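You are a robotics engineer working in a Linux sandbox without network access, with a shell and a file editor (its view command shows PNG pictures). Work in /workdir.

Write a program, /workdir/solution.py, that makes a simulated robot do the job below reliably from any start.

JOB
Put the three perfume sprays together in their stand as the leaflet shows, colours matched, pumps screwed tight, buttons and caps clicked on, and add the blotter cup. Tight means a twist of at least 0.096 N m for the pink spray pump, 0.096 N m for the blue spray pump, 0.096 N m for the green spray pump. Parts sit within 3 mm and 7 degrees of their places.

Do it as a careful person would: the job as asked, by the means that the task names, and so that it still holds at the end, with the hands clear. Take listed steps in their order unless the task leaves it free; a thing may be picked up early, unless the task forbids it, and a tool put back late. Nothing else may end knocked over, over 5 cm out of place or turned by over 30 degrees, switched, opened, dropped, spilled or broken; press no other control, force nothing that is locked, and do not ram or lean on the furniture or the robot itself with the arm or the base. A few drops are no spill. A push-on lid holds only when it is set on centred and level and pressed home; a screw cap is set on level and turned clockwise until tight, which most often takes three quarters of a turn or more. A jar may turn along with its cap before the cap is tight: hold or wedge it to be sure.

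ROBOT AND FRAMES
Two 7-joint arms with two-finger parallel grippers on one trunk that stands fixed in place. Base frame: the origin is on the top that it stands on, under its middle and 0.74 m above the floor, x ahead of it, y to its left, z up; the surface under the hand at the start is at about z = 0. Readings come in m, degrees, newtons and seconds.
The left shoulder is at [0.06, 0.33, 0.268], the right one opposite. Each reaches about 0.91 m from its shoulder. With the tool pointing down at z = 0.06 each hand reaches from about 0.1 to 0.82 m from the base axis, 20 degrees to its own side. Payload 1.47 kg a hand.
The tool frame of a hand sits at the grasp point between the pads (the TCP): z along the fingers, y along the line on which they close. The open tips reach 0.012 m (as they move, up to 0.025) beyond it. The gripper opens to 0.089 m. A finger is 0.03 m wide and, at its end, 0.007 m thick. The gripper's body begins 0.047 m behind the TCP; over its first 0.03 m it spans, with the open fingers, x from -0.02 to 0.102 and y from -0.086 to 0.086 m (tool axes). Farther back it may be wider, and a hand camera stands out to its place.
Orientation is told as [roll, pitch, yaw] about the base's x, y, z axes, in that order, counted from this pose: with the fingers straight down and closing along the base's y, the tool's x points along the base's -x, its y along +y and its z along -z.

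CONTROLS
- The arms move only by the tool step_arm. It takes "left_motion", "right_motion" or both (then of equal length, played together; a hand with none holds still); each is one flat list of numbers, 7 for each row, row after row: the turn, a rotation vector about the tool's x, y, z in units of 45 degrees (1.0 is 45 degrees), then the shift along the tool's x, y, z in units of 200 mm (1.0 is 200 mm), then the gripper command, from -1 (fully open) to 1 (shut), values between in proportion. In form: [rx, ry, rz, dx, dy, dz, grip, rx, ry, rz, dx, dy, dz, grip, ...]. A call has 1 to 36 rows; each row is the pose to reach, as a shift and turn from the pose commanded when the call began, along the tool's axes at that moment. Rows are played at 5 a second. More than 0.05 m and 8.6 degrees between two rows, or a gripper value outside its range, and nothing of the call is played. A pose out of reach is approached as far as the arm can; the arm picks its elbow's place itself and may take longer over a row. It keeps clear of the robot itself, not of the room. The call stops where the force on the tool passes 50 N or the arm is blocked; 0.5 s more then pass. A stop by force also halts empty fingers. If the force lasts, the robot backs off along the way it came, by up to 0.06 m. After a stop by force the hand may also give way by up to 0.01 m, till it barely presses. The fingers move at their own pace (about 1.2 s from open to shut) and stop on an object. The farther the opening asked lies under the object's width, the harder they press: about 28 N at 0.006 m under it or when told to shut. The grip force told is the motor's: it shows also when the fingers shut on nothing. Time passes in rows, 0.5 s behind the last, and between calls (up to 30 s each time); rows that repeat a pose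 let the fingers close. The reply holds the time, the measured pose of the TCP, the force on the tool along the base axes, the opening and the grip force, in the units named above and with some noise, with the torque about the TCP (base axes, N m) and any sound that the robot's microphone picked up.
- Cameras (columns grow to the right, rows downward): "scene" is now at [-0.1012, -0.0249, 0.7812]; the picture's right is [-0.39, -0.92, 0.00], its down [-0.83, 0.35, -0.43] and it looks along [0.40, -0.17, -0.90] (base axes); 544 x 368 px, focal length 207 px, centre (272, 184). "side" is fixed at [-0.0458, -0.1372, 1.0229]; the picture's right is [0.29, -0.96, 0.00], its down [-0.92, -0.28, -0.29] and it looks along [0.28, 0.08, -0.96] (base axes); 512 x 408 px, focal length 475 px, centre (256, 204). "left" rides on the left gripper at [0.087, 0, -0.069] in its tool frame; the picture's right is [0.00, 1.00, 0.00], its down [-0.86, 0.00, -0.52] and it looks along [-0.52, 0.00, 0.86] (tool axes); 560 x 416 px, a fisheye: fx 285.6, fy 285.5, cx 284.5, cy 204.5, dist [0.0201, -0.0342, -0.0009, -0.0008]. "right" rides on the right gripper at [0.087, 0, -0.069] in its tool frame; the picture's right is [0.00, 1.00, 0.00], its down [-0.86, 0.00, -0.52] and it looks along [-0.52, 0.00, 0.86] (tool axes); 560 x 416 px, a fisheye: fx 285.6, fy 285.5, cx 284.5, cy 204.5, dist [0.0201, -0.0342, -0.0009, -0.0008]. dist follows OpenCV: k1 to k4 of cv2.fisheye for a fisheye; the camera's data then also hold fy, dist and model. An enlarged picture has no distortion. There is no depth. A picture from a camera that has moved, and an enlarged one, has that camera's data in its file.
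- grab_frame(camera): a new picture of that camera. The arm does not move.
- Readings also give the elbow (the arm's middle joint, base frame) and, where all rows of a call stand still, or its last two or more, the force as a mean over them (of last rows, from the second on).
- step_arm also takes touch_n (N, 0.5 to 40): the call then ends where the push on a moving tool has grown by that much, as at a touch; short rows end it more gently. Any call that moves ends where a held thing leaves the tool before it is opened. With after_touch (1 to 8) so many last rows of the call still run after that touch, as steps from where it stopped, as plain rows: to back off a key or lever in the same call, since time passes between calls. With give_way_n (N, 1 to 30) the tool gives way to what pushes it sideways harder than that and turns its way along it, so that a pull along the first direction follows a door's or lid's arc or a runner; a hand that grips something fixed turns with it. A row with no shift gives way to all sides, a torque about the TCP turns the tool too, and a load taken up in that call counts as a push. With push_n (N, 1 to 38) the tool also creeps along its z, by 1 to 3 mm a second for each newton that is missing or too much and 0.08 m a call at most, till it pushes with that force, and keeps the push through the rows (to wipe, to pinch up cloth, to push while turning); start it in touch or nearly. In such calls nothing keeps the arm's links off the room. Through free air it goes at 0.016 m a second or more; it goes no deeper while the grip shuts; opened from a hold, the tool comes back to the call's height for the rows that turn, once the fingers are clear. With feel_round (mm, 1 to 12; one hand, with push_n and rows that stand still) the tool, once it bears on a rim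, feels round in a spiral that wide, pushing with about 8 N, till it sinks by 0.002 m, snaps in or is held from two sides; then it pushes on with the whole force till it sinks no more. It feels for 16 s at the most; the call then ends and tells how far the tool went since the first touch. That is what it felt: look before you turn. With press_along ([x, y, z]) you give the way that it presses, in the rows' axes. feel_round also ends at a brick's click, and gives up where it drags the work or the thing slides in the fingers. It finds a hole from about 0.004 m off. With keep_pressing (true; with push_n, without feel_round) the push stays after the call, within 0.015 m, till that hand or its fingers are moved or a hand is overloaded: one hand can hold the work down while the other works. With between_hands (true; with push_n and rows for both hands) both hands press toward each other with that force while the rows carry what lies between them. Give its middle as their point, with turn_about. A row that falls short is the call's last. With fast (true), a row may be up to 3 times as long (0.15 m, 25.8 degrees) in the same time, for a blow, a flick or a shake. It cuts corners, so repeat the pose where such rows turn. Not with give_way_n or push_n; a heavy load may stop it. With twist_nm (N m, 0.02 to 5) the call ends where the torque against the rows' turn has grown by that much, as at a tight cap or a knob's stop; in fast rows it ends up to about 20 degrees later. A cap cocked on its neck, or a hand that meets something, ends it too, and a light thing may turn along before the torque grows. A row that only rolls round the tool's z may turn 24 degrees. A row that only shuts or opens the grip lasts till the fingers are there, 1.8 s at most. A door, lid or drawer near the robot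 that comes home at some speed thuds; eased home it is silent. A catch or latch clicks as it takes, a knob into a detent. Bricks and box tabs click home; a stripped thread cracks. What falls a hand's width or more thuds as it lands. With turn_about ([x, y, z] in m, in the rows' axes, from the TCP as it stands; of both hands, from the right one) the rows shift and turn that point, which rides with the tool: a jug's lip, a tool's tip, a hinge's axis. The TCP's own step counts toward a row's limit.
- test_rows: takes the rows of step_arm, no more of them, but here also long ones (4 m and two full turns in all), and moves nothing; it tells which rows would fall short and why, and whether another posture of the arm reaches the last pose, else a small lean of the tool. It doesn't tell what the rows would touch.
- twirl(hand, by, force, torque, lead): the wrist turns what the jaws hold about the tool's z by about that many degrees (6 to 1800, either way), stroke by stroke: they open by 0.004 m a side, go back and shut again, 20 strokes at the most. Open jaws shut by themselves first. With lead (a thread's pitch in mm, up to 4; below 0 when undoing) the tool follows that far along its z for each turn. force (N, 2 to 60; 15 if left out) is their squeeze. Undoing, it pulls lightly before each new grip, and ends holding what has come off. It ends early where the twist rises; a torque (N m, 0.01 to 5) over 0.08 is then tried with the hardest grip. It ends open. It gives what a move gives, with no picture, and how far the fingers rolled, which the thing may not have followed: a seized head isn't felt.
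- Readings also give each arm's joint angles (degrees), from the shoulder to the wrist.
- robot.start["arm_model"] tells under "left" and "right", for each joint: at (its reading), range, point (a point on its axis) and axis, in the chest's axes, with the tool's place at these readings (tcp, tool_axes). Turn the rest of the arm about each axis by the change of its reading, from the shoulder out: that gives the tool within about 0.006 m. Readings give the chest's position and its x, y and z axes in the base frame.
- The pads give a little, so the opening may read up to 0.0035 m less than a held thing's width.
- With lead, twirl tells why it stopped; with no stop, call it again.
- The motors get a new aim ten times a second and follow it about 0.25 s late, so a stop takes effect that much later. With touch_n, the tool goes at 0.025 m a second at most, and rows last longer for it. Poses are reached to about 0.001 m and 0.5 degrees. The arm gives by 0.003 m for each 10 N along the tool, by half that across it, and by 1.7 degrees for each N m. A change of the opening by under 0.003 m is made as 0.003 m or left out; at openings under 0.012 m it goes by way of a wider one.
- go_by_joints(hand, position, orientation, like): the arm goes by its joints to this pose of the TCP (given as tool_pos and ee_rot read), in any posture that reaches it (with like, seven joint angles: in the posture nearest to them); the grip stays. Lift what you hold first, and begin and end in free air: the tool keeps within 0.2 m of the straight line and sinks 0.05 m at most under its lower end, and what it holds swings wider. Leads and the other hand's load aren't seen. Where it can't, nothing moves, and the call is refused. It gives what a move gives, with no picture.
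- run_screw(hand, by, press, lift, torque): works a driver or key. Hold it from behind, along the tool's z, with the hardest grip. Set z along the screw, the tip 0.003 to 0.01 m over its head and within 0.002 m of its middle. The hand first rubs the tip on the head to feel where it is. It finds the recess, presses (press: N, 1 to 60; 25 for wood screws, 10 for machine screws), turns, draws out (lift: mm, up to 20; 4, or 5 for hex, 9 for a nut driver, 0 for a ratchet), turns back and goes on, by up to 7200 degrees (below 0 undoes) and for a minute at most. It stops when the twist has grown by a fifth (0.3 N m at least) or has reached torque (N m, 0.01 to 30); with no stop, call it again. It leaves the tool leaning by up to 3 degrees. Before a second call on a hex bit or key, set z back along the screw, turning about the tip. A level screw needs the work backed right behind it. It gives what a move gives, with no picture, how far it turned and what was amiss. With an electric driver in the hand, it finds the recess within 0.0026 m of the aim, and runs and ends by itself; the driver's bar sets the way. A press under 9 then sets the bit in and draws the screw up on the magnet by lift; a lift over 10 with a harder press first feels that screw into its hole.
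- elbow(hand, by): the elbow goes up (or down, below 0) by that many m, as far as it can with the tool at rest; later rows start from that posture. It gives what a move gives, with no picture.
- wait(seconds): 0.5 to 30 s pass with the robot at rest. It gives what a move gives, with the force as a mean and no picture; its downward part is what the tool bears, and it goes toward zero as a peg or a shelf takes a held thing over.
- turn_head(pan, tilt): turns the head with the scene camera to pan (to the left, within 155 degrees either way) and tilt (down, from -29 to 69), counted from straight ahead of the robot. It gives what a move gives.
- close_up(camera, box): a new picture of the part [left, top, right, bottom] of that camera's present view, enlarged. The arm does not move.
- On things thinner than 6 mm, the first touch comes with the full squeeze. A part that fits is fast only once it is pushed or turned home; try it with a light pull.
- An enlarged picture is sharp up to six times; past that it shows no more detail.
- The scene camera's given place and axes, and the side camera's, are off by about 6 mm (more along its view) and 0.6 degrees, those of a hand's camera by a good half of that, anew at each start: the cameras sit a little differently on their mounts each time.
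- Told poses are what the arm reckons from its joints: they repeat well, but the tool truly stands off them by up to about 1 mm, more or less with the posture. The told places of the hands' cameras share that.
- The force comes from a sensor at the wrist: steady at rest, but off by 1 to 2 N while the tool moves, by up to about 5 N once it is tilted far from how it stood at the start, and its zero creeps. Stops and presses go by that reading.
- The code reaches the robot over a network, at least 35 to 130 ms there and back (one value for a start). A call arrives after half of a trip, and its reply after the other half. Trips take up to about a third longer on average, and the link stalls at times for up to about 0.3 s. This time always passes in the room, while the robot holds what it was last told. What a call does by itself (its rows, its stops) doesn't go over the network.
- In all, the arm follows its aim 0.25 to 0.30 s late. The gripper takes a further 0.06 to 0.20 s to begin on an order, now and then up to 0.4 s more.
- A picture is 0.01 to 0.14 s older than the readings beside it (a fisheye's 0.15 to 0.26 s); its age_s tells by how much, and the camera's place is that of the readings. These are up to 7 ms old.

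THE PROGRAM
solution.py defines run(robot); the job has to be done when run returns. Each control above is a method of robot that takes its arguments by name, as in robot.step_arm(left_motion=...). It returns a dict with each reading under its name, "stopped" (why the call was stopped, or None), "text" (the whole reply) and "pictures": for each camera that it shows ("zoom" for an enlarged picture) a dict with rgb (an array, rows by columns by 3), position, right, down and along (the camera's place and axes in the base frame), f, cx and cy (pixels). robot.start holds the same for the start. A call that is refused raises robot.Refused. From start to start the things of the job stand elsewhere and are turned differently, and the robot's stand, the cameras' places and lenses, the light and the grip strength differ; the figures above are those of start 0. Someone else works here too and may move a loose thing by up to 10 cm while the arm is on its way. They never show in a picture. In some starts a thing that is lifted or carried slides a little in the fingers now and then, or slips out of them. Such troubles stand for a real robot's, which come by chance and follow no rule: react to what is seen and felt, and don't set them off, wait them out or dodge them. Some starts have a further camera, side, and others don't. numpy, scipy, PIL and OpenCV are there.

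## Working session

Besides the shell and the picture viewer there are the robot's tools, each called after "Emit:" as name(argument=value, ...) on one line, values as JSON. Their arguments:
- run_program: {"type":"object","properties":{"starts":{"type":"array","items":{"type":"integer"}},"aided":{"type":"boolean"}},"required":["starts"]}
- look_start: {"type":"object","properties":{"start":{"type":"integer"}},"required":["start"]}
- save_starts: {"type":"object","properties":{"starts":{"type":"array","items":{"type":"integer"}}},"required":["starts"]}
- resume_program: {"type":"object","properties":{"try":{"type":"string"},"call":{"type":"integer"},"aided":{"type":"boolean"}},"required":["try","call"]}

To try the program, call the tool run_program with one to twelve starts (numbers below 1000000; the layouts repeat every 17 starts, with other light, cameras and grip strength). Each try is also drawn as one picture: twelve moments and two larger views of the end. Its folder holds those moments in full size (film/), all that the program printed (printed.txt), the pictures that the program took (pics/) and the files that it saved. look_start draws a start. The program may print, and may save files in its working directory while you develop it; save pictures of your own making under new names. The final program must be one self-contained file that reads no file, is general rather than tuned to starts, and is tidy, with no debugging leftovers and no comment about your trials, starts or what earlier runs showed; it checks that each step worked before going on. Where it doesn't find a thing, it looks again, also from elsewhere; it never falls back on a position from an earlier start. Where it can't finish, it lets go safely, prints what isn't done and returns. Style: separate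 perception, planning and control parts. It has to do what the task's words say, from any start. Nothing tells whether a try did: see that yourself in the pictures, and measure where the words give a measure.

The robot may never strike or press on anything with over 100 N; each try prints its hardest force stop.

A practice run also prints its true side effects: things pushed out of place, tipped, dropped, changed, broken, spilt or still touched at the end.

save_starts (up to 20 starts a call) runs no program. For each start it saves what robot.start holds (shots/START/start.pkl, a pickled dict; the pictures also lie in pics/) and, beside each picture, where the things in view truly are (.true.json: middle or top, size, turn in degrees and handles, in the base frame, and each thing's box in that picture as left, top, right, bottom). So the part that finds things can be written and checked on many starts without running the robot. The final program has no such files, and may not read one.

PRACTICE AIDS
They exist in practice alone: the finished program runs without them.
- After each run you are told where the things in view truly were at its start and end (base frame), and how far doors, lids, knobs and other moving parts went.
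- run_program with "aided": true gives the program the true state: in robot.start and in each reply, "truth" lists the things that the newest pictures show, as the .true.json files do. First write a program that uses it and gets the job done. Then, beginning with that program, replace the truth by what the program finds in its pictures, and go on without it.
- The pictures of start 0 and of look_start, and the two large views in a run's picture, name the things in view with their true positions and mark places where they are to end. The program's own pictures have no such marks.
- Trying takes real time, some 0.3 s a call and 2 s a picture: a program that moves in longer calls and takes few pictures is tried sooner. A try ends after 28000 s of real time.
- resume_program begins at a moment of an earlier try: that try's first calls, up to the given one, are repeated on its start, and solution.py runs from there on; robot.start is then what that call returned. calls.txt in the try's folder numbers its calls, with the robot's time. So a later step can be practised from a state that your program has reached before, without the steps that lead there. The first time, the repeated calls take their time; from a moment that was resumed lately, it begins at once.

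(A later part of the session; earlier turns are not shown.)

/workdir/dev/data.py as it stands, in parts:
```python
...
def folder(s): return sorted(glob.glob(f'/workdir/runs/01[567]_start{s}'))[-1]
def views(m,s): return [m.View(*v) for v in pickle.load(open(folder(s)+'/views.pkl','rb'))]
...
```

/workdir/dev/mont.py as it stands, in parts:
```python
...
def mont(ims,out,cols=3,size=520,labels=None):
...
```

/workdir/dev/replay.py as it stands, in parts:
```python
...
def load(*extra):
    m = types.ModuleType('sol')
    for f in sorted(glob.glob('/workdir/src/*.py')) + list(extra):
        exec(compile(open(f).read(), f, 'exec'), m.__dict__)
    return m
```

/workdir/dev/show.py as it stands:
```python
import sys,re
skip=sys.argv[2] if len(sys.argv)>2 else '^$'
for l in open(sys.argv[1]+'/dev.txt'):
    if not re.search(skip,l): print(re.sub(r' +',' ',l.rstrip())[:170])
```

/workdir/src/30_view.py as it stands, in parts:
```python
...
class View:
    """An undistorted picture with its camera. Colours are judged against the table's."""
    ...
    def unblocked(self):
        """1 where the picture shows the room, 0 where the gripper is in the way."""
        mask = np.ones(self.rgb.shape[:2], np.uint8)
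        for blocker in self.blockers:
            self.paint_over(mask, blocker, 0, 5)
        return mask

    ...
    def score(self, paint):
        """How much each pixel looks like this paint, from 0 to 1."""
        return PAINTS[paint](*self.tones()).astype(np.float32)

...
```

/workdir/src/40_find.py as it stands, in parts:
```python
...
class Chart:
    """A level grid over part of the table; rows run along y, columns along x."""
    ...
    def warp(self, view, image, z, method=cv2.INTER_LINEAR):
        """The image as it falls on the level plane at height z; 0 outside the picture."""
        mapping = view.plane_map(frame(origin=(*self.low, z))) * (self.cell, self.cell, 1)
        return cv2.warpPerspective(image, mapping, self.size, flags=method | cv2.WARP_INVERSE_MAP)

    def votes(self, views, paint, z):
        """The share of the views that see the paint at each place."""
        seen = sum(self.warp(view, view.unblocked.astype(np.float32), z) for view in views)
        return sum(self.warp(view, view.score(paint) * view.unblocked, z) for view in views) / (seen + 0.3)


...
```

```bash
cd /workdir && python3 dev/show.py runs/023_start21 | awk -F'[][]' '$2>=255 && $2<=505' | cut -c1-200; sed -n '270,280p;336,348p;436,447p' runs/023_start21/calls.txt | cut -c1-220; cat dev/calls.py
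```

```text
[256] push 10.0 2.7 over floor -0.4
[259] insp pink bottle 0.77 0.78 0.80 [0.0,0.0,0.0] err [-0.4,-0.5,-0.5]
[259] PLAN blue bottle right 1.1 lean-15 w24 u3 v1 to[ 0.289 -0.032 0.012] | c0.8 tilt15 cam-41 o38 e1 l1 | c0.2 tilt15 cam105 o38 e1 l1 t None
[264] meas blue bottle a1.00/71 [0.2,0.5,-0.5]
[266] meas blue bottle a0.97/85 [0.2,0.4,-0.5]
[268] meas blue bottle a0.97/91 [0.1,0.5,-0.5]
[270] hold w24.0 a1.00/64 fit-belief [-1.0,0.3,-0.3] 0.6 truth-belief [0.6,0.1,0.5] tilt 0 vs 0
[272] hold w24.0 a0.98/65 fit-belief [-0.2,0.2,-0.1] 0.5 truth-belief [0.9,0.1,0.2] tilt 0 vs 0
[274] Trouble: the right arm fell short of a pose (stopped in row 7 (right hand): the held thing left the tool; the commanded pose is now the measured one).
[317] PLAN blue bottle right 4.1 lean75 w24 u-13 v3 to[0.425 0.375 0. ] | c0.5 tilt15 cam22 o38 e1 l1 | c3.5 tilt75 cam90 o38 e1 l1 t None
[322] meas blue bottle a1.00/64 [-0.0,-0.2,-0.1]
[324] meas blue bottle a0.97/69 [-0.1,-0.2,-0.1]
[326] meas blue bottle a1.00/70 [-0.2,-0.2,-0.1]
[328] hold w24.0 a1.00/33 fit-belief [-0.6,0.1,-0.4] -0.0 truth-belief [1.1,-0.4,0.1] tilt 90 vs 90
[330] hold w24.0 a1.00/33 fit-belief [-0.4,0.0,-0.4] -0.1 truth-belief [0.4,-0.6,0.3] tilt 90 vs 90
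[334] hold w24.0 a1.00/34 fit-belief [0.4,-0.0,-0.2] -0.1 truth-belief [-0.3,-0.1,0.4] tilt 0 vs 0
[334] AIM error [406.3,136.6]
[337] feel False short by [0.6,-0.5,0.4] F [0.7 0.1 0.5]
[339] PLAN blue bottle left 0.4 lean0 w24 u0 v3 to[ 0.289 -0.032 0.012] | c0.3 tilt0 cam90 o38 e1 l1 | c0.2 tilt0 cam-75 o38 e1 l1 t 355.1
[342] Trouble: the right arm fell short of a pose (stopped in row 10 (right hand): the force on the tool passed its limit at 50 N (the readings are from after the stop); 
[343] PLAN blue bottle left 0.1 lean0 w24 u0 v3 to[ 0.289 -0.032 0.012] | c0.1 tilt0 cam90 o38 e1 l1 | c0.0 tilt0 cam-75 o38 e1 l1 t 365.0
[346] Trouble: the right arm fell short of a pose (no stop was told).
[347] PLAN blue bottle left 0.1 lean0 w24 u0 v3 to[ 0.289 -0.032 0.012] | c0.1 tilt0 cam90 o38 e1 l1 | c0.0 tilt0 cam-75 o38 e1 l1 t 375.2
[353] meas blue bottle a0.97/70 [-0.3,-0.4,-0.5]
[355] meas blue bottle a0.98/64 [-0.4,-0.4,-0.5]
[357] meas blue bottle a0.89/76 [-0.4,-0.4,-0.5]
[359] hold w24.0 a0.96/51 fit-belief [0.0,-0.2,-0.4] -1.8 truth-belief [0.4,-0.1,0.5] tilt 0 vs 0
[361] hold w24.0 a1.00/51 fit-belief [-0.1,-0.2,-0.3] -1.8 truth-belief [-0.0,0.1,0.2] tilt 0 vs 0
[366] meas stand a1.00/89 [-0.3,-0.1,0.0]
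[368] meas stand a1.00/97 [-0.2,0.1,0.0]
[369] hold w24.0 a0.96/49 fit-belief [-0.2,0.0,-0.9] -1.8 truth-belief [0.2,0.0,-0.3] tilt 0 vs 0
[369] AIM error [0.0,-0.0]
[371] feel True short by [0.1,-0.2,0.9] F [-0.1 -0.5 1.5]
[374] insp blue bottle 0.74 0.74 0.76 [0.0,0.0,0.0] err [-0.9,0.2,-0.5]
[374] PLAN green bottle right 0.5 lean0 w24 u0 v3 to[0.273 0.028 0.012] | c0.3 tilt0 cam-38 o38 e1 l1 | c0.2 tilt0 cam105 o38 e1 l1 t None
[385] meas green bottle a0.99/70 [-0.4,0.2,-0.5]
[387] meas green bottle a0.98/64 [-0.4,0.2,-0.5]
[389] meas green bottle a0.97/76 [-0.5,0.3,-0.5]
[391] hold w24.0 a0.99/55 fit-belief [-0.4,0.0,-0.5] 0.1 truth-belief [0.5,-0.1,0.5] tilt 0 vs 0
[393] hold w24.0 a1.00/55 fit-belief [-0.1,-0.1,-0.9] 0.2 truth-belief [-0.1,0.3,-0.3] tilt 0 vs 0
[397] meas stand a1.00/89 [0.1,0.3,0.0]
[399] meas stand a0.99/91 [0.1,0.3,0.0]
[400] hold w24.0 a1.00/55 fit-belief [-0.6,0.2,-0.4] 0.6 truth-belief [-0.2,0.5,-0.4] tilt 1 vs 0
[400] AIM error [-0.1,0.7]
[402] feel True short by [-0.0,0.0,1.3] F [-1.5 -0.5 3.4]
[405] insp green bottle 0.84 0.84 0.83 [0.0,0.0,0.0] err [0.1,0.1,-0.5]
[405] PLAN pink pump left 0.3 lean-90 w24 u0 v10 to[0.48 0.303 0.012] | c0.2 tilt0 cam-88 o38 e1 l1 | c0.2 tilt0 cam30 o38 e1 l1 t None
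[416] meas pink pump a0.99/168 [0.0,0.1,0.1]
[418] meas pink pump a0.98/153 [0.1,0.1,0.1]
[420] meas pink pump a0.96/147 [0.1,0.2,0.1]
[422] hold w23.7 a0.96/120 fit-belief [0.4,0.0,0.4] 2.2 truth-belief [-0.1,-0.1,-0.1] tilt 90 vs 90
[424] hold w23.7 a0.95/121 fit-belief [-0.1,0.0,0.1] 1.4 truth-belief [-0.2,-0.5,-0.7] tilt 90 vs 90
[428] hold w23.7 a0.87/121 fit-belief [-0.0,0.0,0.4] 1.8 truth-belief [0.4,0.2,0.5] tilt 90 vs 90
[430] feel False short by [0.4,-0.2,1.0] F [0.5 0.1 2.5]
[432] PLAN pink pump right 4.8 lean-30 w24 u-6 v3 to[ 0.306 -0.092 0.07 ] | c2.2 tilt60 cam30 o38 e1 l1 | c1.2 tilt30 cam45 o38 e1 l1 t 545.6
[440] Trouble: the right arm fell short of a pose (stopped in row 8 (right hand): the force on the tool passed its limit at 51 N (the readings are from after the stop); t
[441] PLAN pink pump right 6.4 lean-60 w24 u0 v3 to[ 0.306 -0.092 0.074] | c0.3 tilt30 cam30 o38 e1 l1 | c4.8 tilt60 cam75 o38 e1 l1 t 566.4
[445] Trouble: the right arm fell short of a pose (stopped in row 5 (right hand): the force on the tool passed its limit at 61 N (the readings are from after the stop); t
[446] PLAN pink pump left 7.0 lean60 w24 u-0 v3 to[ 0.306 -0.092 0.074] | c1.8 tilt30 cam-150 o38 e1 l1 | c4.0 tilt60 cam-75 o38 e1 l1 t 572.8
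[456] meas pink pump a0.79/181 [-1.4,-0.4,1.1]
[456] Trouble: the pink pump is 4 mm and 0 degrees off where it was.
[457] PLAN pink pump left 6.7 lean60 w24 u-0 v3 to[ 0.306 -0.092 0.074] | c1.6 tilt30 cam-150 o38 e1 l1 | c3.8 tilt60 cam-75 o38 e1 l1 t 598.9
[462] meas pink pump a0.79/180 [-1.2,-0.1,1.1]
[464] meas pink pump a0.82/166 [-1.1,-0.1,1.1]
[466] meas pink pump a0.80/165 [-1.1,-0.2,1.1]
[468] hold w24.0 a0.73/145 fit-belief [-4.0,0.1,-1.1] -1.0 truth-belief [0.3,-0.1,-1.1] tilt 87 vs 90
[470] hold w24.0 a0.73/145 fit-belief [-2.9,0.2,-1.1] -0.0 truth-belief [1.0,0.4,-1.0] tilt 87 vs 90
[473] meas stand a0.00/0 [-0.1,-0.3,0.0]
[475] meas stand a0.00/0 [-0.1,-0.3,0.0]
[476] hold w24.0 a0.46/130 fit-belief [-3.2,-0.9,3.5] -8.0 truth-belief [0.6,-0.7,0.9] tilt 3 vs 0
[476] AIM error [0.5,-1.5]
[480] feel False short by [0.2,-0.3,-0.9] F [-0.1 -0.7 0.5]
[483] insp pink pump 0.94 0.96 0.93 [-0.0,0.0,7.0] err [-0.3,-0.6,0.5]
[483] VISIT pink pump left c0.2 tilt0 cam-45 o38 e1 l1
[488] insp pink pump 0.97 0.99 0.98 [0.0,0.0,6.0] err [-0.3,-0.6,-0.5]
[491] meas pink pump a0.97/105 [0.8,0.5,-0.5]
[493] meas pink pump a0.87/103 [0.6,0.4,-0.5]
[495] meas pink pump a0.75/121 [0.5,0.4,-0.5]
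[496] twirl False t: 716.7
[499] insp pink pump 0.98 0.96 0.92 [0.0,0.0,-0.0] err [0.7,-0.6,-0.5]
[499] Trouble: the pink pump is not fast yet.
[500] VISIT pink pump left c0.7 tilt0 cam-75 o38 e1 l1
[505] insp pink pump 0.98 0.95 0.90 [0.0,0.0,0.5] err [0.7,-0.6,-0.0]
270 221.2 s close_up
271 223.5 s step_arm
272 223.7 s close_up
273 224.1 s test_rows
274 226.1 s step_arm
275 228.2 s step_arm
276 228.5 s test_rows
277 232.7 s step_arm
278 232.9 s close_up
279 233.2 s test_rows
280 236.0 s step_arm
336 348.2 s step_arm
337 351.2 s step_arm
338 352.7 s step_arm
339 355.1 s step_arm
340 355.9 s test_rows
341 360.6 s step_arm
342 363.5 s step_arm
343 365.0 s step_arm
344 365.6 s test_rows
345 370.5 s step_arm
346 373.6 s step_arm
347 375.2 s step_arm
348 375.9 s test_rows
436 556.1 s test_rows
437 556.5 s test_rows
438 557.1 s test_rows
439 562.0 s step_arm
440 564.4 s step_arm
441 566.4 s step_arm
442 568.8 s test_rows
443 569.1 s test_rows
444 569.6 s test_rows
445 571.2 s step_arm
446 572.8 s step_arm
447 575.2 s test_rows
import pickle,sys,numpy as np
L=pickle.load(open(sys.argv[1]+'/log.pkl','rb')); a,b=int(sys.argv[2]),int(sys.argv[3])
for k in range(len(L))[a:b or None]:
    n,kw,r=L[k]
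    if n=='close_up': print(k,n); continue
    h='left' if 'left_motion' in kw or kw.get('hand')=='left' else 'right'
    if isinstance(r,str): print(k,n,r); continue
    o={x:v for x,v in kw.items() if 'motion' not in x}
    if h+'_tool_pos' not in r: print(k,n,h,r['text'][:300]); continue
    print(k,n,h,len(kw.get(h+'_motion',[]))//7,o or '',r['t'],r[h+'_tool_pos'],r[h+'_ee_rot'],'J',np.round(r[h+'_joint angles']).astype(int).tolist(),'F',r[h+'_ft_force'],'w',r[h+'_grip_width'],r['stopped'] or '',*[l for l in r['text'].splitlines() if l.startswith(('heard','note'))])
    if len(sys.argv)>4: print(r['text'].splitlines()[0][:400])
```

View /workdir/runs/023_start21/film.png

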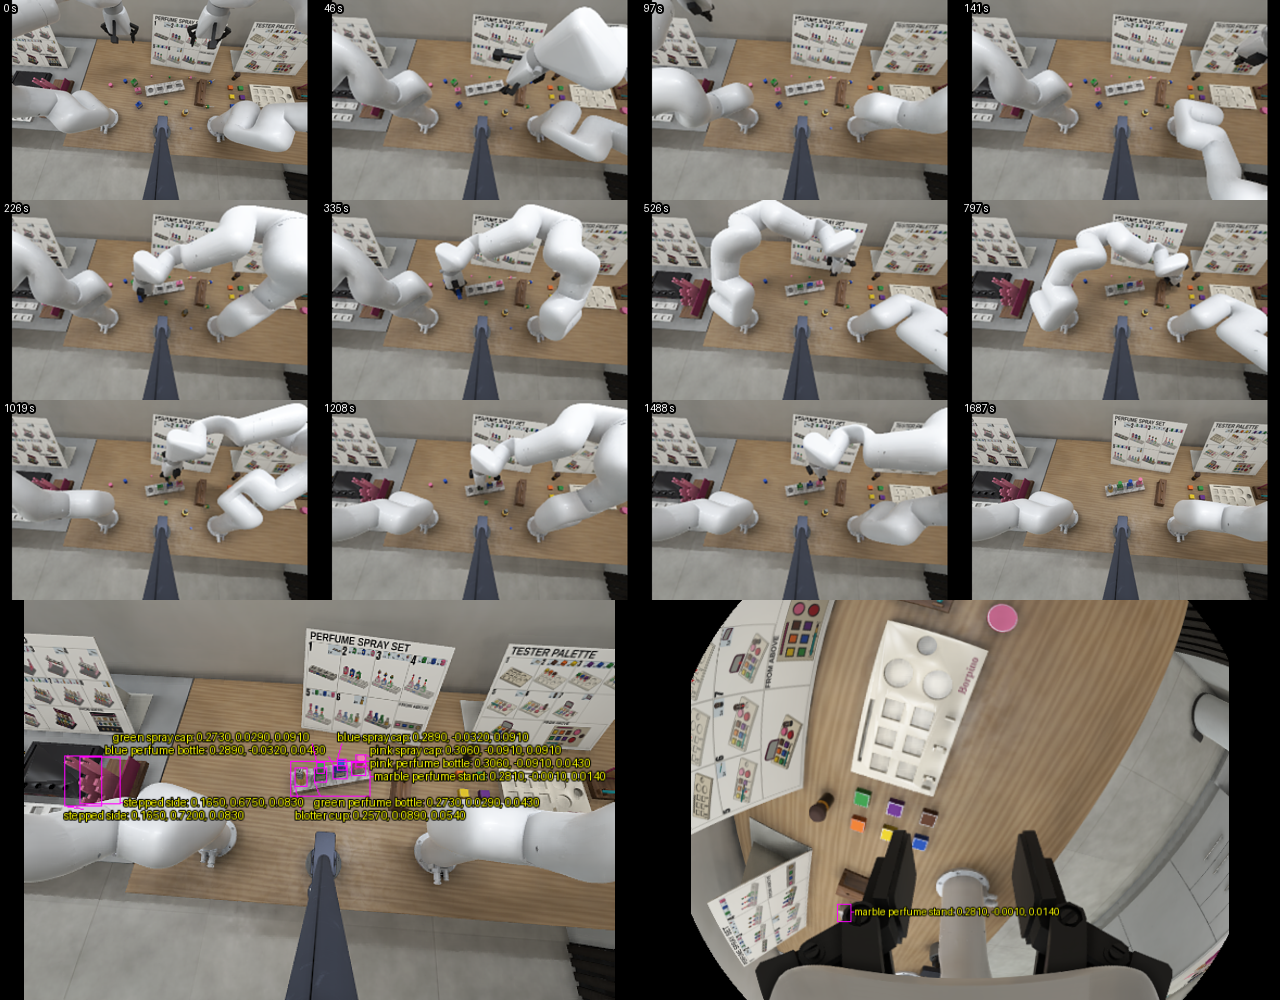

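```bash
cd /workdir && python3 dev/show.py runs/023_start22 'VETO' | awk -F'[][]' '($2>=340 && $2<=365) || ($2>=400 && $2<=566) || ($2>=630 && $2<=740)' | cut -c1-175
```

```text
[341] insp pink pump 0.97 1.00 0.99 [0.0,0.0,5.5] err [0.7,-0.6,-1.1]
[341] VISIT pink pump right c0.2 tilt0 cam66 o38 e1 l1
[346] insp pink pump 0.95 0.99 0.98 [0.0,-0.0,4.0] err [0.7,-0.6,-2.6]
[349] meas pink pump a0.99/113 [-0.4,0.9,-2.6]
[351] meas pink pump a0.94/108 [-0.6,1.0,-2.6]
[353] meas pink pump a0.87/126 [-0.8,0.9,-2.6]
[354] twirl False t: 473.8
[357] insp pink pump 0.72 0.75 0.70 [0.0,-0.0,1.5] err [0.7,-0.6,0.9]
[357] Trouble: the pink pump is not fast yet.
[358] VISIT pink pump right c0.2 tilt0 cam66 o38 e1 l1
[363] insp pink pump 0.98 0.96 0.84 [0.0,-0.0,-0.0] err [0.7,-0.6,-0.6]
[404] meas blue pump a0.98/184 [-1.7,1.0,0.1]
[406] meas blue pump a0.98/184 [-1.4,1.0,0.1]
[408] meas blue pump a0.88/187 [-1.3,0.9,0.1]
[410] hold w23.6 a0.88/164 fit-belief [1.2,0.2,-3.5] 0.2 truth-belief [1.3,-0.6,-0.1] tilt 90 vs 90
[412] hold w23.6 a0.89/161 fit-belief [1.0,-0.0,-3.1] 0.1 truth-belief [0.7,-0.4,-0.2] tilt 90 vs 90
[416] meas stand a1.00/126 [-0.0,1.3,-0.0]
[418] meas stand a0.98/109 [-0.0,1.3,-0.0]
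[419] hold w23.6 a0.57/172 fit-belief [1.6,0.1,-0.6] 7.2 truth-belief [-2.2,-0.2,0.1] tilt 1 vs 0
[419] AIM error [-2.3,1.1]
[422] feel True short by [0.3,-0.4,1.5] F [-0.2 -0.4 3. ]
[425] insp blue pump 0.63 0.99 0.98 [-0.0,0.0,6.0] err [0.9,-0.2,-0.6]
[425] VISIT blue pump right c0.2 tilt0 cam95 o38 e1 l1
[429] insp blue pump 0.94 0.91 0.82 [-0.0,-0.0,7.0] err [0.9,-0.2,0.4]
[432] meas blue pump a0.80/125 [0.6,0.9,0.4]
[434] meas blue pump a0.80/110 [0.6,0.8,0.4]
[436] meas blue pump a0.77/105 [0.6,0.9,0.4]
[437] twirl True t: 715.6
[440] insp blue pump 0.84 0.80 0.53 [0.0,0.0,1.5] err [0.9,-0.2,0.9]
[440] PLAN green pump left 6.9 lean75 w24 u-6 v4 to[ 0.322 -0.018 0.07 ] | c0.6 tilt15 cam65 o38 e1 l1 | c5.5 tilt75 cam80 o38 e1 l1 t None
[446] PLAN green pump left 8.2 lean-75 w24 u9 v3 to[ 0.322 -0.018 0.074] | c0.2 tilt15 cam-115 o38 e1 l1 | c6.4 tilt75 cam155 o38 e1 l1 t None
[453] meas green pump a0.97/189 [-0.7,-0.1,0.1]
[455] meas green pump a0.98/180 [-0.6,-0.2,0.1]
[457] meas green pump a0.98/171 [-0.5,-0.1,0.1]
[459] hold w23.9 a0.97/145 fit-belief [0.6,0.2,0.8] 1.2 truth-belief [0.5,0.2,-0.1] tilt 90 vs 90
[461] hold w23.9 a0.98/145 fit-belief [0.4,0.2,0.3] 1.0 truth-belief [0.7,0.1,-0.2] tilt 90 vs 90
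[465] meas stand a0.99/31 [-0.2,0.4,-0.0]
[467] meas stand a0.99/54 [1.6,3.5,-0.0]
[468] hold w23.9 a0.44/145 fit-belief [0.3,0.1,-0.2] 1.3 truth-belief [0.1,0.1,-0.8] tilt 0 vs 0
[468] AIM error [1.4,3.6]
[472] feel True short by [0.1,0.7,34.8] F [ 0.6 -0.5 0.5]
[477] push 10.0 12.0 over floor 32.8
[481] feel True short by [0.2,0.3,34.8] F [ 0.4 -0.2 0.7]
[486] push 10.0 11.5 over floor 33.2
[489] feel True short by [-0.0,0.5,34.5] F [ 0.1 -0.4 1.1]
[505] push 10.0 4.4 over floor -2.7
[508] Trouble: the green pump is not seen on its seat.
[509] VISIT green pump left c0.0 tilt0 cam-85 o38 e1 l1
[515] insp green pump 0.75 0.84 0.85 [0.0,-0.0,-0.0] err [0.9,4.0,-6.6]
[515] VISIT green pump left c1.2 tilt0 cam-85 o38 e1 l1
[519] insp green pump 0.70 0.82 0.87 [0.0,-0.0,-0.0] err [0.9,4.0,-6.6]
[522] meas green pump a0.76/97 [-3.2,0.3,-6.6]
[524] meas green pump a0.53/93 [-4.1,0.4,-6.6]
[526] Trouble: the green pump is not seen where it was.
[527] VISIT green pump left c1.3 tilt0 cam-55 o38 e1 l1
[531] VISIT green pump left c1.3 tilt0 cam-85 o38 e1 l1
[535] insp green pump 0.68 0.79 0.84 [0.0,-0.0,-0.0] err [0.9,4.0,-6.6]
[535] VISIT green pump left c1.2 tilt0 cam-85 o38 e1 l1
[539] insp green pump 0.69 0.80 0.85 [0.0,-0.0,-0.0] err [0.9,4.0,-6.6]
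[542] meas green pump a0.76/97 [-3.4,0.3,-6.6]
[544] meas green pump a0.51/94 [-4.3,0.4,-6.6]
[546] Trouble: the green pump is not seen where it was.
[547] VISIT green pump left c1.3 tilt0 cam-85 o38 e1 l1
[551] insp green pump 0.66 0.77 0.82 [0.0,-0.0,-0.0] err [0.9,4.0,-6.6]
[551] VISIT green pump left c1.2 tilt0 cam-85 o38 e1 l1
[555] insp green pump 0.68 0.79 0.83 [0.0,-0.0,-0.0] err [0.9,4.0,-6.6]
[558] meas green pump a0.75/95 [-3.3,0.3,-6.6]
[560] meas green pump a0.51/97 [-4.2,0.4,-6.6]
[562] meas green pump a0.41/98 [-4.8,0.4,-6.6]
[563] twirl True t: 985.5
[566] insp green pump 0.79 0.83 0.52 [0.0,-0.0,-0.0] err [-0.1,4.0,-3.6]
[566] PLAN pink button left 6.1 lean-30 w13 u12 v3 to[0.31 0.105 0.09 ] | c3.2 tilt30 cam60 o27 e1 l1 | c1.0 tilt30 cam-39 o27 e1 l1 t None
[634] meas blue button a0.97/70 [0.5,0.1,-0.5]
[636] meas blue button a0.93/70 [0.4,0.0,-0.5]
[638] meas blue button a0.63/70 [0.4,0.0,-0.5]
[640] hold w12.8 a0.87/33 fit-belief [0.8,0.1,0.4] -1.2 truth-belief [0.1,-0.5,0.5] tilt 0 vs 0
[642] hold w12.8 a1.00/33 fit-belief [0.7,0.2,0.3] -1.1 truth-belief [0.2,0.3,-0.2] tilt 0 vs 0
[644] Trouble: the left arm fell short of a pose (stopped in row 11 (left hand): the held thing left the tool; the commanded pose is now the measured one).
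[695] PLAN blue button left 1.8 lean0 w13 u-3 v2 to[0.316 0.044 0.09 ] | c0.1 tilt0 cam-60 o27 e1 l1 | c0.0 tilt0 cam-25 o27 e1 l1 t None
[705] meas blue button a0.89/70 [-0.5,0.6,0.5]
[707] meas blue button a0.92/70 [-0.5,0.7,0.5]
[709] meas blue button a0.73/70 [-0.6,0.8,0.5]
[711] hold w12.8 a0.77/35 fit-belief [-0.3,0.1,0.1] -3.2 truth-belief [0.3,-1.2,0.5] tilt 90 vs 0
[713] hold w12.8 a0.89/35 fit-belief [-0.2,0.4,0.0] -3.1 truth-belief [0.3,-1.1,0.3] tilt 90 vs 0
[716] meas blue pump a0.84/100 [-0.5,0.9,-0.6]
[718] meas blue pump a0.73/73 [-0.6,1.0,-0.6]
[719] hold w12.8 a0.72/36 fit-belief [-0.2,0.3,-0.2] 1.2 truth-belief [0.6,-0.5,0.4] tilt 89 vs 0
[719] AIM error [0.2,0.5]
[721] feel True short by [0.3,0.0,3.5] F [-0.1 0.2 0.4]
[726] push 10.0 10.6 over floor 2.0 snap thud
[729] feel True short by [0.0,0.4,3.6] F [-0.6 -0.1 -0.1]
[734] push 10.0 10.7 over floor 2.0 snap thud
[738] feel True short by [0.4,-0.1,3.4] F [-0.2 -0. 0. ]
```

```bash
cd /workdir && python3 dev/show.py runs/023_start26 'XXX' | awk -F'[][]' '($2>=520 && $2<=720)' | cut -c1-175; python3 dev/show.py runs/023_start22 'XXX' | awk -F'[][]' '($2>=566 && $2<=590) || ($2>=905 && $2<=945)' | cut -c1-250; grep -n "twirl(1" runs/023_start22/solution.py
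```

```text
[520] meas green pump a0.58/110 [-0.8,-0.8,-2.1]
[522] meas green pump a0.63/124 [-1.1,-0.8,-2.1]
[523] twirl True t: 986.5
[526] insp green pump 0.96 0.95 0.90 [0.0,0.0,1.0] err [0.2,0.0,0.4]
[526] PLAN pink button left 1.0 lean0 w13 u0 v5 to[ 0.297 -0.015 0.09 ] | c0.0 tilt0 cam-45 o27 e1 l1 | c0.0 tilt0 cam-54 o27 e1 l1 t None
[532] meas pink button a1.00/70 [-0.7,-0.3,-0.5]
[534] Trouble: the pink button is not seen where it was.
[580] PLAN pink button left 1.0 lean0 w13 u0 v5 to[ 0.297 -0.015 0.09 ] | c0.0 tilt0 cam-45 o27 e1 l1 | c0.0 tilt0 cam-54 o27 e1 l1 t None
[590] meas pink button a1.00/70 [-0.8,-0.0,-0.5]
[592] meas pink button a1.00/70 [-0.5,-0.0,-0.5]
[594] meas pink button a0.97/70 [-0.4,-0.0,-0.5]
[596] hold w12.7 a0.95/34 fit-belief [0.2,0.2,-0.0] -0.7 truth-belief [-0.3,0.7,0.5] tilt 0 vs 0
[598] hold w12.7 a1.00/35 fit-belief [-0.3,0.1,-0.4] 1.2 truth-belief [-0.9,0.2,0.4] tilt 0 vs 0
[601] meas pink pump a0.90/110 [0.2,-0.1,-0.6]
[603] meas pink pump a0.91/87 [0.3,-0.2,-0.6]
[604] hold w12.7 a0.97/29 fit-belief [-0.1,-0.1,0.2] 1.6 truth-belief [0.5,-0.0,0.9] tilt 0 vs 0
[604] AIM error [0.7,-0.2]
[606] feel True short by [0.4,-0.2,2.3] F [ 0.6 -0.1 0.4]
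[610] push 10.0 6.7 over floor 0.1
[613] insp pink button 1.00 1.00 1.00 [0.0,0.0,5.6] err [-0.7,-0.1,-1.0]
[613] VISIT pink button left c0.0 tilt0 cam-54 o0 e1 l1
[617] insp pink button 1.00 1.00 1.00 [0.0,0.0,5.6] err [-0.7,-0.1,-1.0]
[620] meas pink button a1.00/36 [-0.1,0.2,-1.0]
[622] meas pink button a1.00/17 [-0.1,0.1,-1.0]
[624] meas pink button a0.00/0 [-0.1,0.1,-1.0]
[625] feel True short by [0.8,-0.4,8.3] F [-0.3 -0.1 1.6]
[633] push 42.0 14.4 over floor 3.7 snap
[635] insp pink button 1.00 1.00 1.00 [0.0,0.0,-0.0] err [-0.7,-0.1,-0.6]
[635] PLAN blue button right 1.4 lean0 w13 u0 v5 to[ 0.303 -0.078 0.09 ] | c0.2 tilt0 cam75 o27 e1 l1 | c0.2 tilt0 cam51 o27 e1 l1 t None
[646] meas blue button a0.96/70 [-0.0,0.2,-0.5]
[648] meas blue button a0.96/70 [0.0,0.2,-0.5]
[650] meas blue button a0.91/70 [0.0,0.2,-0.5]
[652] hold w12.7 a0.86/35 fit-belief [-0.4,-0.2,-0.6] 0.4 truth-belief [0.2,-0.5,0.5] tilt 0 vs 0
[654] hold w12.7 a1.00/35 fit-belief [-0.6,-0.0,-0.7] 1.1 truth-belief [-0.2,-0.7,-0.3] tilt 0 vs 1
[657] meas blue pump a0.82/112 [-0.3,-0.6,-0.6]
[659] meas blue pump a0.91/66 [-0.4,-0.5,-0.6]
[660] hold w12.7 a1.00/35 fit-belief [-0.2,0.1,-0.5] 1.5 truth-belief [0.2,0.0,0.1] tilt 0 vs 0
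[660] AIM error [-0.2,-0.4]
[662] feel True short by [1.0,0.3,4.0] F [0.1 0.4 0.6]
[668] push 10.0 10.6 over floor 1.0 snap
[671] Trouble: the blue button is not seen on its seat.
[672] VISIT blue button right c0.0 tilt0 cam51 o0 e1 l1
[676] VISIT blue button right c0.0 tilt0 cam21 o0 e1 l1
[718] Trouble: no safe way to do the next step was found.
[719] Trouble: no safe way to do the next step was found.
[720] Trouble: no safe way to do the next step was found.
[566] insp green pump 0.79 0.83 0.52 [0.0,-0.0,-0.0] err [-0.1,4.0,-3.6]
[566] PLAN pink button left 6.1 lean-30 w13 u12 v3 to[0.31 0.105 0.09 ] | c3.2 tilt30 cam60 o27 e1 l1 | c1.0 tilt30 cam-39 o27 e1 l1 t None
[567] VETO [True, False] left hand would fall short: row 27 (row 27: the arm would meet the other arm; short by 0.005 m and 4.0 degrees; another posture of the arm reache
[567] PLAN pink button left 7.4 lean-15 w13 u3 v2 to[0.31 0.105 0.09 ] | c5.5 tilt15 cam30 o27 e1 l1 | c0.2 tilt15 cam-39 o27 e1 l1 t None
[568] VETO [True, False] left hand would fall short: row 27, 28, 29, 30 (row 27: the arm would meet the other arm; short by 0.008 m and 3.0 degrees; another posture of th
[568] PLAN pink button left 7.7 lean-30 w13 u12 v3 to[0.31 0.105 0.09 ] | c4.9 tilt30 cam-0 o27 e1 l1 | c1.0 tilt30 cam-39 o27 e1 l1 t None
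[569] VETO [True, False] left hand would fall short: row 21, 22, 23, 24 (row 21: the arm would meet the other arm; short by 0.015 m and 5.0 degrees; another posture of th
[569] PLAN pink button left 7.9 lean30 w13 u-12 v3 to[0.31 0.105 0.09 ] | c5.6 tilt30 cam165 o27 e1 l3 | c0.5 tilt30 cam-129 o27 e1 l1 t None
[570] VETO [True, False] left hand would fall short: row 19, 20, 21, 22 (row 19: the arm would meet the other arm; short by 0.016 m and 6.0 degrees; another posture of th
[570] PLAN pink button left 8.0 lean-30 w13 u12 v3 to[0.31 0.105 0.09 ] | c5.2 tilt30 cam90 o27 e1 l1 | c1.0 tilt30 cam-39 o27 e1 l1 t None
[571] VETO [True, False] left hand would fall short: row 30, 31, 32 (row 30: the arm would meet the other arm; short by 0.009 m and 7.0 degrees; another posture of the ar
[571] PLAN pink button left 8.6 lean45 w13 u-12 v3 to[0.31 0.105 0.09 ] | c5.7 tilt45 cam-90 o27 e1 l1 | c1.2 tilt45 cam36 o27 e1 l1 t None
[572] VETO [True, False] left hand would fall short: row 14, 15, 16 (row 14: the arm would meet the other arm; short by 0.005 m and 1.0 degrees; another posture of the ar
[572] PLAN pink button left 9.0 lean45 w13 u-12 v3 to[0.31 0.105 0.09 ] | c6.0 tilt45 cam-120 o27 e1 l1 | c1.2 tilt45 cam36 o27 e1 l1 t None
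[573] VETO [True, False] left hand would fall short: row 16, 17 (row 16: the arm would meet the other arm; short by 0.01 m and 2.0 degrees; another posture of the arm rea
[573] PLAN pink button left 9.7 lean-30 w13 u12 v3 to[0.31 0.105 0.09 ] | c6.9 tilt30 cam-30 o27 e1 l3 | c1.0 tilt30 cam-39 o27 e1 l1 t None
[574] VETO [True, False] left hand would fall short: row 19, 20, 21, 22 (row 19: the arm is stretched; short by 0.018 m and 2.0 degrees; no clear posture reaches the last
[577] Trouble: go_by_joints was refused: it found no way there; nothing moved.
[578] PLAN pink button left 10.1 lean-30 w13 u12 v3 to[0.31 0.105 0.09 ] | c7.2 tilt30 cam60 o27 e1 l1 | c1.0 tilt30 cam-39 o27 e1 l1 t 1029.4
[579] VETO [True, False] left hand would fall short: row 28, 29, 30 (row 28: the arm would meet the other arm; short by 0.004 m and 3.0 degrees; another posture of the ar
[583] meas pink button a1.00/70 [-0.6,0.7,-0.5]
[585] meas pink button a1.00/70 [-0.6,0.7,-0.5]
[587] meas pink button a1.00/70 [-0.8,0.7,-0.5]
[589] hold w12.8 a0.73/34 fit-belief [1.0,0.4,0.5] -1.1 truth-belief [0.4,0.5,0.5] tilt 0 vs 0
[909] meas green button a1.00/70 [1.0,0.3,-0.5]
[911] meas green button a0.98/70 [0.9,0.3,-0.5]
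[913] meas green button a0.89/70 [0.9,0.3,-0.5]
[915] hold w12.8 a0.79/33 fit-belief [-0.3,0.4,0.0] 0.8 truth-belief [-0.9,-0.5,0.5] tilt 0 vs 0
[917] hold w12.8 a0.64/33 fit-belief [-0.7,0.2,-0.3] 1.5 truth-belief [-1.4,-0.4,0.3] tilt 0 vs 0
[920] meas green pump a0.95/121 [-3.5,0.6,-3.6]
[922] meas green pump a0.79/117 [-4.0,0.7,-3.6]
[923] hold w12.8 a0.79/33 fit-belief [-0.6,-0.1,0.1] 1.1 truth-belief [-0.9,-0.8,-0.2] tilt 0 vs 0
[923] AIM error [-5.1,-0.1]
[927] feel True short by [0.1,0.2,7.9] F [-0.7 -0.1 0.7]
[932] push 10.0 11.2 over floor 6.0 snap
[937] feel True short by [0.4,-0.2,7.6] F [-0.1 0. -0.4]
[942] push 10.0 10.4 over floor 6.2 snap
1852:        tight = arm.twirl(1500, self.TIGHT)
```

```bash
cd /workdir && ls shots | tr '\n' ' '; ls shots/21 shots/21/pics; find runs -name '*.pkl' -size +1k | xargs ls -la | awk '{print $5,$9}' | tail -50 | tr '\n' ';'; cat dev/data.py dev/replay.py dev/mont.py; df -h . | tail -1
```

```text
0 1 10 11 12 13 14 15 16 2 3 4 42 43 46 5 50 59 6 60 63 67 7 8 80 9 97 13122351 runs/004_start0/log.pkl;30100282 runs/006_start0/log.pkl;27498605 runs/007_start0/log.pkl;11343315 runs/008_start0/log.pkl;16201933 runs/009_start0/log.pkl;9291199 runs/010_start0/log.pkl;3669681 runs/011_start0/log.pkl;6607777 runs/012_start0/log.pkl;11463141 runs/013_start0/log.pkl;4075125 runs/014_start0/log.pkl;21699063 runs/015_start3/log.pkl;13177527 runs/015_start3/views.pkl;21697219 runs/016_start17/log.pkl;13177527 runs/016_start17/views.pkl;21690599 runs/016_start18/log.pkl;13177527 runs/016_start18/views.pkl;21697680 runs/016_start19/log.pkl;13177527 runs/016_start19/views.pkl;21697713 runs/016_start20/log.pkl;13177527 runs/016_start20/views.pkl;21697091 runs/016_start21/log.pkl;13177527 runs/016_start21/views.pkl;21697605 runs/016_start22/log.pkl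;13177527 runs/016_start22/views.pkl;21697117 runs/016_start23/log.pkl;13177527 runs/016_start23/views.pkl;21697264 runs/016_start24/log.pkl;13177527 runs/016_start24/views.pkl;21698321 runs/016_start25/log.pkl;13177527 runs/016_start25/views.pkl;21698118 runs/017_start26/log.pkl;13177527 runs/017_start26/views.pkl;21697426 runs/017_start27/log.pkl;13177527 runs/017_start27/views.pkl;21697169 runs/017_start28/log.pkl;13177527 runs/017_start28/views.pkl;21697278 runs/017_start29/log.pkl;13177527 runs/017_start29/views.pkl;21697592 runs/017_start30/log.pkl;13177527 runs/017_start30/views.pkl;21697677 runs/017_start31/log.pkl;13177527 runs/017_start31/views.pkl;21696936 runs/017_start32/log.pkl;13177527 runs/017_start32/views.pkl;21697806 runs/017_start33/log.pkl;13177527 runs/017_start33/views.pkl;4199787 runs/021_start17/log.pkl;171348 runs/021_start17/out.pkl;1144100 runs/022_start17/stock.pkl;import sys, glob, pickle, numpy as np
sys.path.insert(0,'/workdir/dev')
from replay import load
from mont import mont
def folder(s): return sorted(glob.glob(f'/workdir/runs/01[567]_start{s}'))[-1]
def views(m,s): return [m.View(*v) for v in pickle.load(open(folder(s)+'/views.pkl','rb'))]
def raw_truth(s):
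    d={}
    for n,k,r in pickle.load(open(folder(s)+'/log.pkl','rb')):
        if isinstance(r,dict) and r.get('truth'):
            for t in r['truth']: d.setdefault(t['name'],t)
    return d
NAMES={'marble perfume stand':'stand','pump holder':'holder','blotter cup':'cup'}
def short(n): return NAMES.get(n, n.replace(' spray','').replace(' perfume',''))
def truth(s): return {short(n):t for n,t in raw_truth(s).items()}
import cv2
def crop(m,v,things,centre,radius,paint=None,size=300):
    c=v.project(centre); h=max(8,radius*v.f/v.depth(centre)); k=size/(2*h)
    M=np.array([[k,0,size/2-k*c[0]],[0,k,size/2-k*c[1]]])
    im=cv2.warpAffine(v.rgb[...,::-1].copy() if paint is None else (np.dstack([v.score(paint)]*3)*255).astype(np.uint8),M,(size,size),flags=cv2.INTER_CUBIC)
    for t in things:
        for s in t.solids:
            p,_=m.silhouette(v,t.pose,s); p=(p*k+M[:,2])
            cv2.polylines(im,[(p*8).astype(np.int32)],True,(0,0,255) if paint else (0,255,255),1,cv2.LINE_AA,3)
    return im
def log_truth(log):
    d={}
    for n,k,r in log:
        if isinstance(r,dict) and r.get('truth'):
            for t in r['truth']: d.setdefault(short(t['name']),t)
    return d
def draw_world(m,w,T=None):
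    h=w.clutter.heights; im=cv2.applyColorMap((np.sqrt(h/0.3)*255).astype(np.uint8),cv2.COLORMAP_TURBO); im[h==0]=255
    k=2; im=cv2.resize(im,None,fx=k,fy=k,interpolation=cv2.INTER_NEAREST); C=w.clutter.CHART
    for t in w.others():
        for s in t.solids:
            p=(m.transform(t.pose,s.vertices)[:,:2]-C.low)/C.cell*k+.5
            cv2.polylines(im,[cv2.convexHull((p*8).astype(np.int32))],True,{'pink':(200,0,255),'blue':(255,0,0),'green':(0,160,0)}.get(t.colour,(0,0,0)),1,cv2.LINE_AA,3)
    return np.ascontiguousarray(im.transpose(1,0,2)[::-1,::-1])
def world_of(m,s):
    th,pockets,h,start=pickle.load(open(f'/workdir/dev/world{s}.pkl','rb'))
    chains={k:m.Chain(start,k) for k in m.HANDS}; w=m.World([c.shoulder for c in chains.values()]); w.pockets=pockets; w.clutter=m.Clutter(h)
    for k,c,p in th: w.put(m.Thing(k,c,p))
    return w,chains
import os
def stocked(folder):
    """module, log, things/clutter after take_stock, and view(k)"""
    from replay import Replay
    m=load(); r=Replay(folder,loose=True); f=folder+'/stock.pkl'
    if not os.path.exists(f):
        j=m.Job(r); j.take_stock(); w=j.world
        pickle.dump(([(p.kind,p.colour,p.pose) for p in w.things.values()],w.pockets,w.clutter.heights,{h:(a.mount,np.median(a.told_mounts,axis=0),a.table_tone) for h,a in j.crew.arms.items()}),open(f,'wb'))
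    th,pockets,h,cal=pickle.load(open(f,'rb'))
    chains={k:m.Chain(r.start,k) for k in m.HANDS}; w=m.World([c.shoulder for c in chains.values()]); w.pockets=pockets; w.clutter=m.Clutter(h)
    for k,c,p in th: w.put(m.Thing(k,c,p))
    def view(k):
        n,kw,rep=r.log[k]; hand=kw['camera']; pic=rep['pictures']['zoom']; mount,told,tone=cal[hand]
        op=next(x[2][hand+'_grip_width'] for x in r.log[k::-1] if isinstance(x[2],dict) and hand+'_grip_width' in x[2])
        return m.View(pic,hand,m.camera_pose(pic)@m.inverse(m.frame(m.nearest_axes(told[:3,:3]),told[:3,3])),mount,op,tone)
    return m,r.log,w,chains,view
"""Replay robot: feeds a run's log.pkl to a (changed) program, as long as the calls match."""
import pickle, sys, glob, importlib.util, types
class End(BaseException): pass
class Replay:
    class Refused(Exception): pass
    def __init__(s, folder, stop=None, loose=False):
        s.loose = loose
        s.log = pickle.load(open(f'{folder}/log.pkl', 'rb')); s.start = s.log[0][2]; s.k = 0; s.stop = stop
    def __getattr__(s, name):
        def call(**kw):
            s.k += 1
            if s.k >= len(s.log) or s.k == s.stop: raise End(f'end at {s.k}')
            n, k, r = s.log[s.k]
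            if name == 'close_up' and s.loose:
                j = s.k
                while j > 0 and s.log[j - 1][0] == 'close_up': j -= 1
                near = []
                while j < len(s.log) and s.log[j][0] == 'close_up': near.append(j); j += 1
                if not near: s.k -= 1; return s.last
                s.k = near[-1] - 1
                s.last = s.log[min(near, key=lambda j: sum(abs(a - b) for a, b in zip(s.log[j][1]['box'], kw['box'])))][2]; return s.last
            while s.loose and n == 'close_up':
                s.k += 1; n, k, r = s.log[s.k]
            if n != name: raise End(f'diverged at {s.k}: {name} vs logged {n}')
            if isinstance(r, str): raise s.Refused(r)
            return r
        return call
def load(*extra):
    m = types.ModuleType('sol')
    for f in sorted(glob.glob('/workdir/src/*.py')) + list(extra):
        exec(compile(open(f).read(), f, 'exec'), m.__dict__)
    return m
import cv2,numpy as np,glob,sys
def mont(ims,out,cols=3,size=520,labels=None):
    t=[]
    for i,im in enumerate(ims):
        if isinstance(im,str): 
            lab=im.split('/')[-1][:-4]; im=cv2.imread(im)
        else: lab=labels[i] if labels else str(i)
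        s=size/max(im.shape[:2]); im=cv2.resize(im,None,fx=s,fy=s,interpolation=cv2.INTER_AREA if s<1 else cv2.INTER_CUBIC)
        c=np.zeros((size,size,3),np.uint8); c[:im.shape[0],:im.shape[1]]=im[:size,:size]
        cv2.putText(c,str(lab),(4,16),0,0.5,(0,255,255),1); t.append(c)
    while len(t)%cols: t.append(np.zeros_like(t[0]))
    cv2.imwrite(out,np.vstack([np.hstack(t[i:i+cols]) for i in range(0,len(t),cols)]))
if __name__=='__main__':
    mont(sys.argv[3:],'/workdir/dev/a.png',int(sys.argv[1]),int(sys.argv[2]))
/dev/vda        252G  2.3G   79G   3% /ls: cannot access 'shots/21': No such file or directory
ls: cannot access 'shots/21/pics': No such file or directory
```

```bash
cd /workdir && ls shots/4 shots/4/pics; python3 dev/mont.py 4 400 $(for s in 0 1 2 3 4 5 8 9 10 12 15 16; do ls shots/$s/pics/*scene.png; done)
```

```text
shots/4:
pics
start.pkl

shots/4/pics:
000_left.json
000_left.png
000_left.true.json
000_right.json
000_right.png
000_right.true.json
000_scene.json
000_scene.png
000_scene.true.json
000_side.json
000_side.png
000_side.true.json
```

View /workdir/dev/a.png

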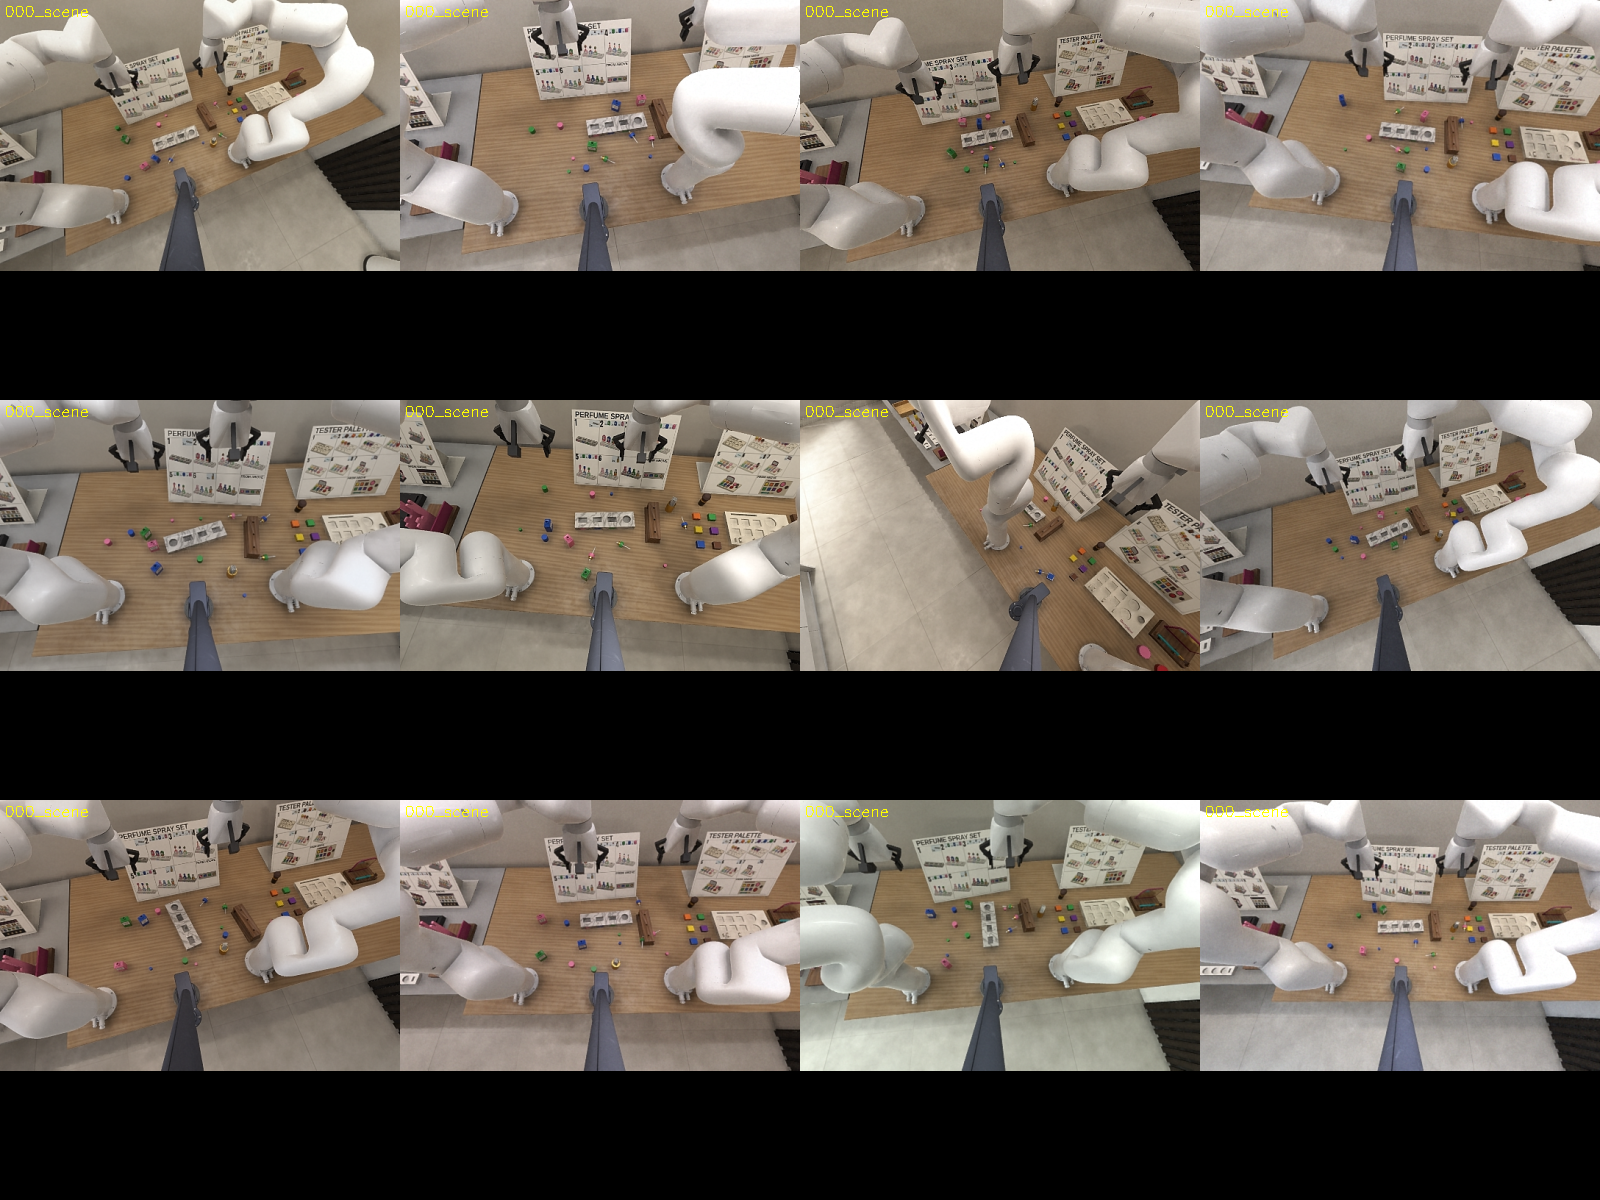

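```bash
cd /workdir && cat > dev/t20.py <<'E'
import sys; sys.path.insert(0,'/workdir/dev')
from data import *
m=load(); ims=[]
for s in range(17,34):
    raw=pickle.load(open(folder(s)+'/views.pkl','rb'))
    try: V=[m.View(*v) for v in raw]
    except TypeError: V=[m.View(*v,None) for v in raw]
    C=m.Chart((-0.3,-1.0),(1.0,1.1),0.005); v=C.votes(V,'table',0)
    free=sum(C.warp(w,(w.score('table')>0.5)*w.unblocked.astype(np.float32),0) for w in V)
    prof=(free>=1.5).sum(0)*C.cell
    xs=C.low[0]+np.arange(len(prof))*C.cell
    print(s,len(V),'far edge',xs[prof>0.08].max().round(3),xs[prof>0.2].max().round(3),'near',xs[prof>0.2].min().round(3))
    ims.append(np.dstack([(v*255).astype(np.uint8).T[::-1,::-1]]*3))
mont(ims[:12],'dev/a.png',4,330)
E
OMP_NUM_THREADS=1 python3 dev/t20.py
```

```text
Traceback (most recent call last):
  File "/workdir/dev/t20.py", line 6, in <module>
    try: V=[m.View(*v) for v in raw]
            ~~~~~~^^^^
TypeError: View.__init__() missing 2 required positional arguments: 'opening' and 'usual_tone'

During handling of the above exception, another exception occurred:

Traceback (most recent call last):
  File "/workdir/dev/t20.py", line 7, in <module>
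    except TypeError: V=[m.View(*v,None) for v in raw]
                         ~~~~~~^^^^^^^^^
TypeError: View.__init__() missing 1 required positional argument: 'usual_tone'
```

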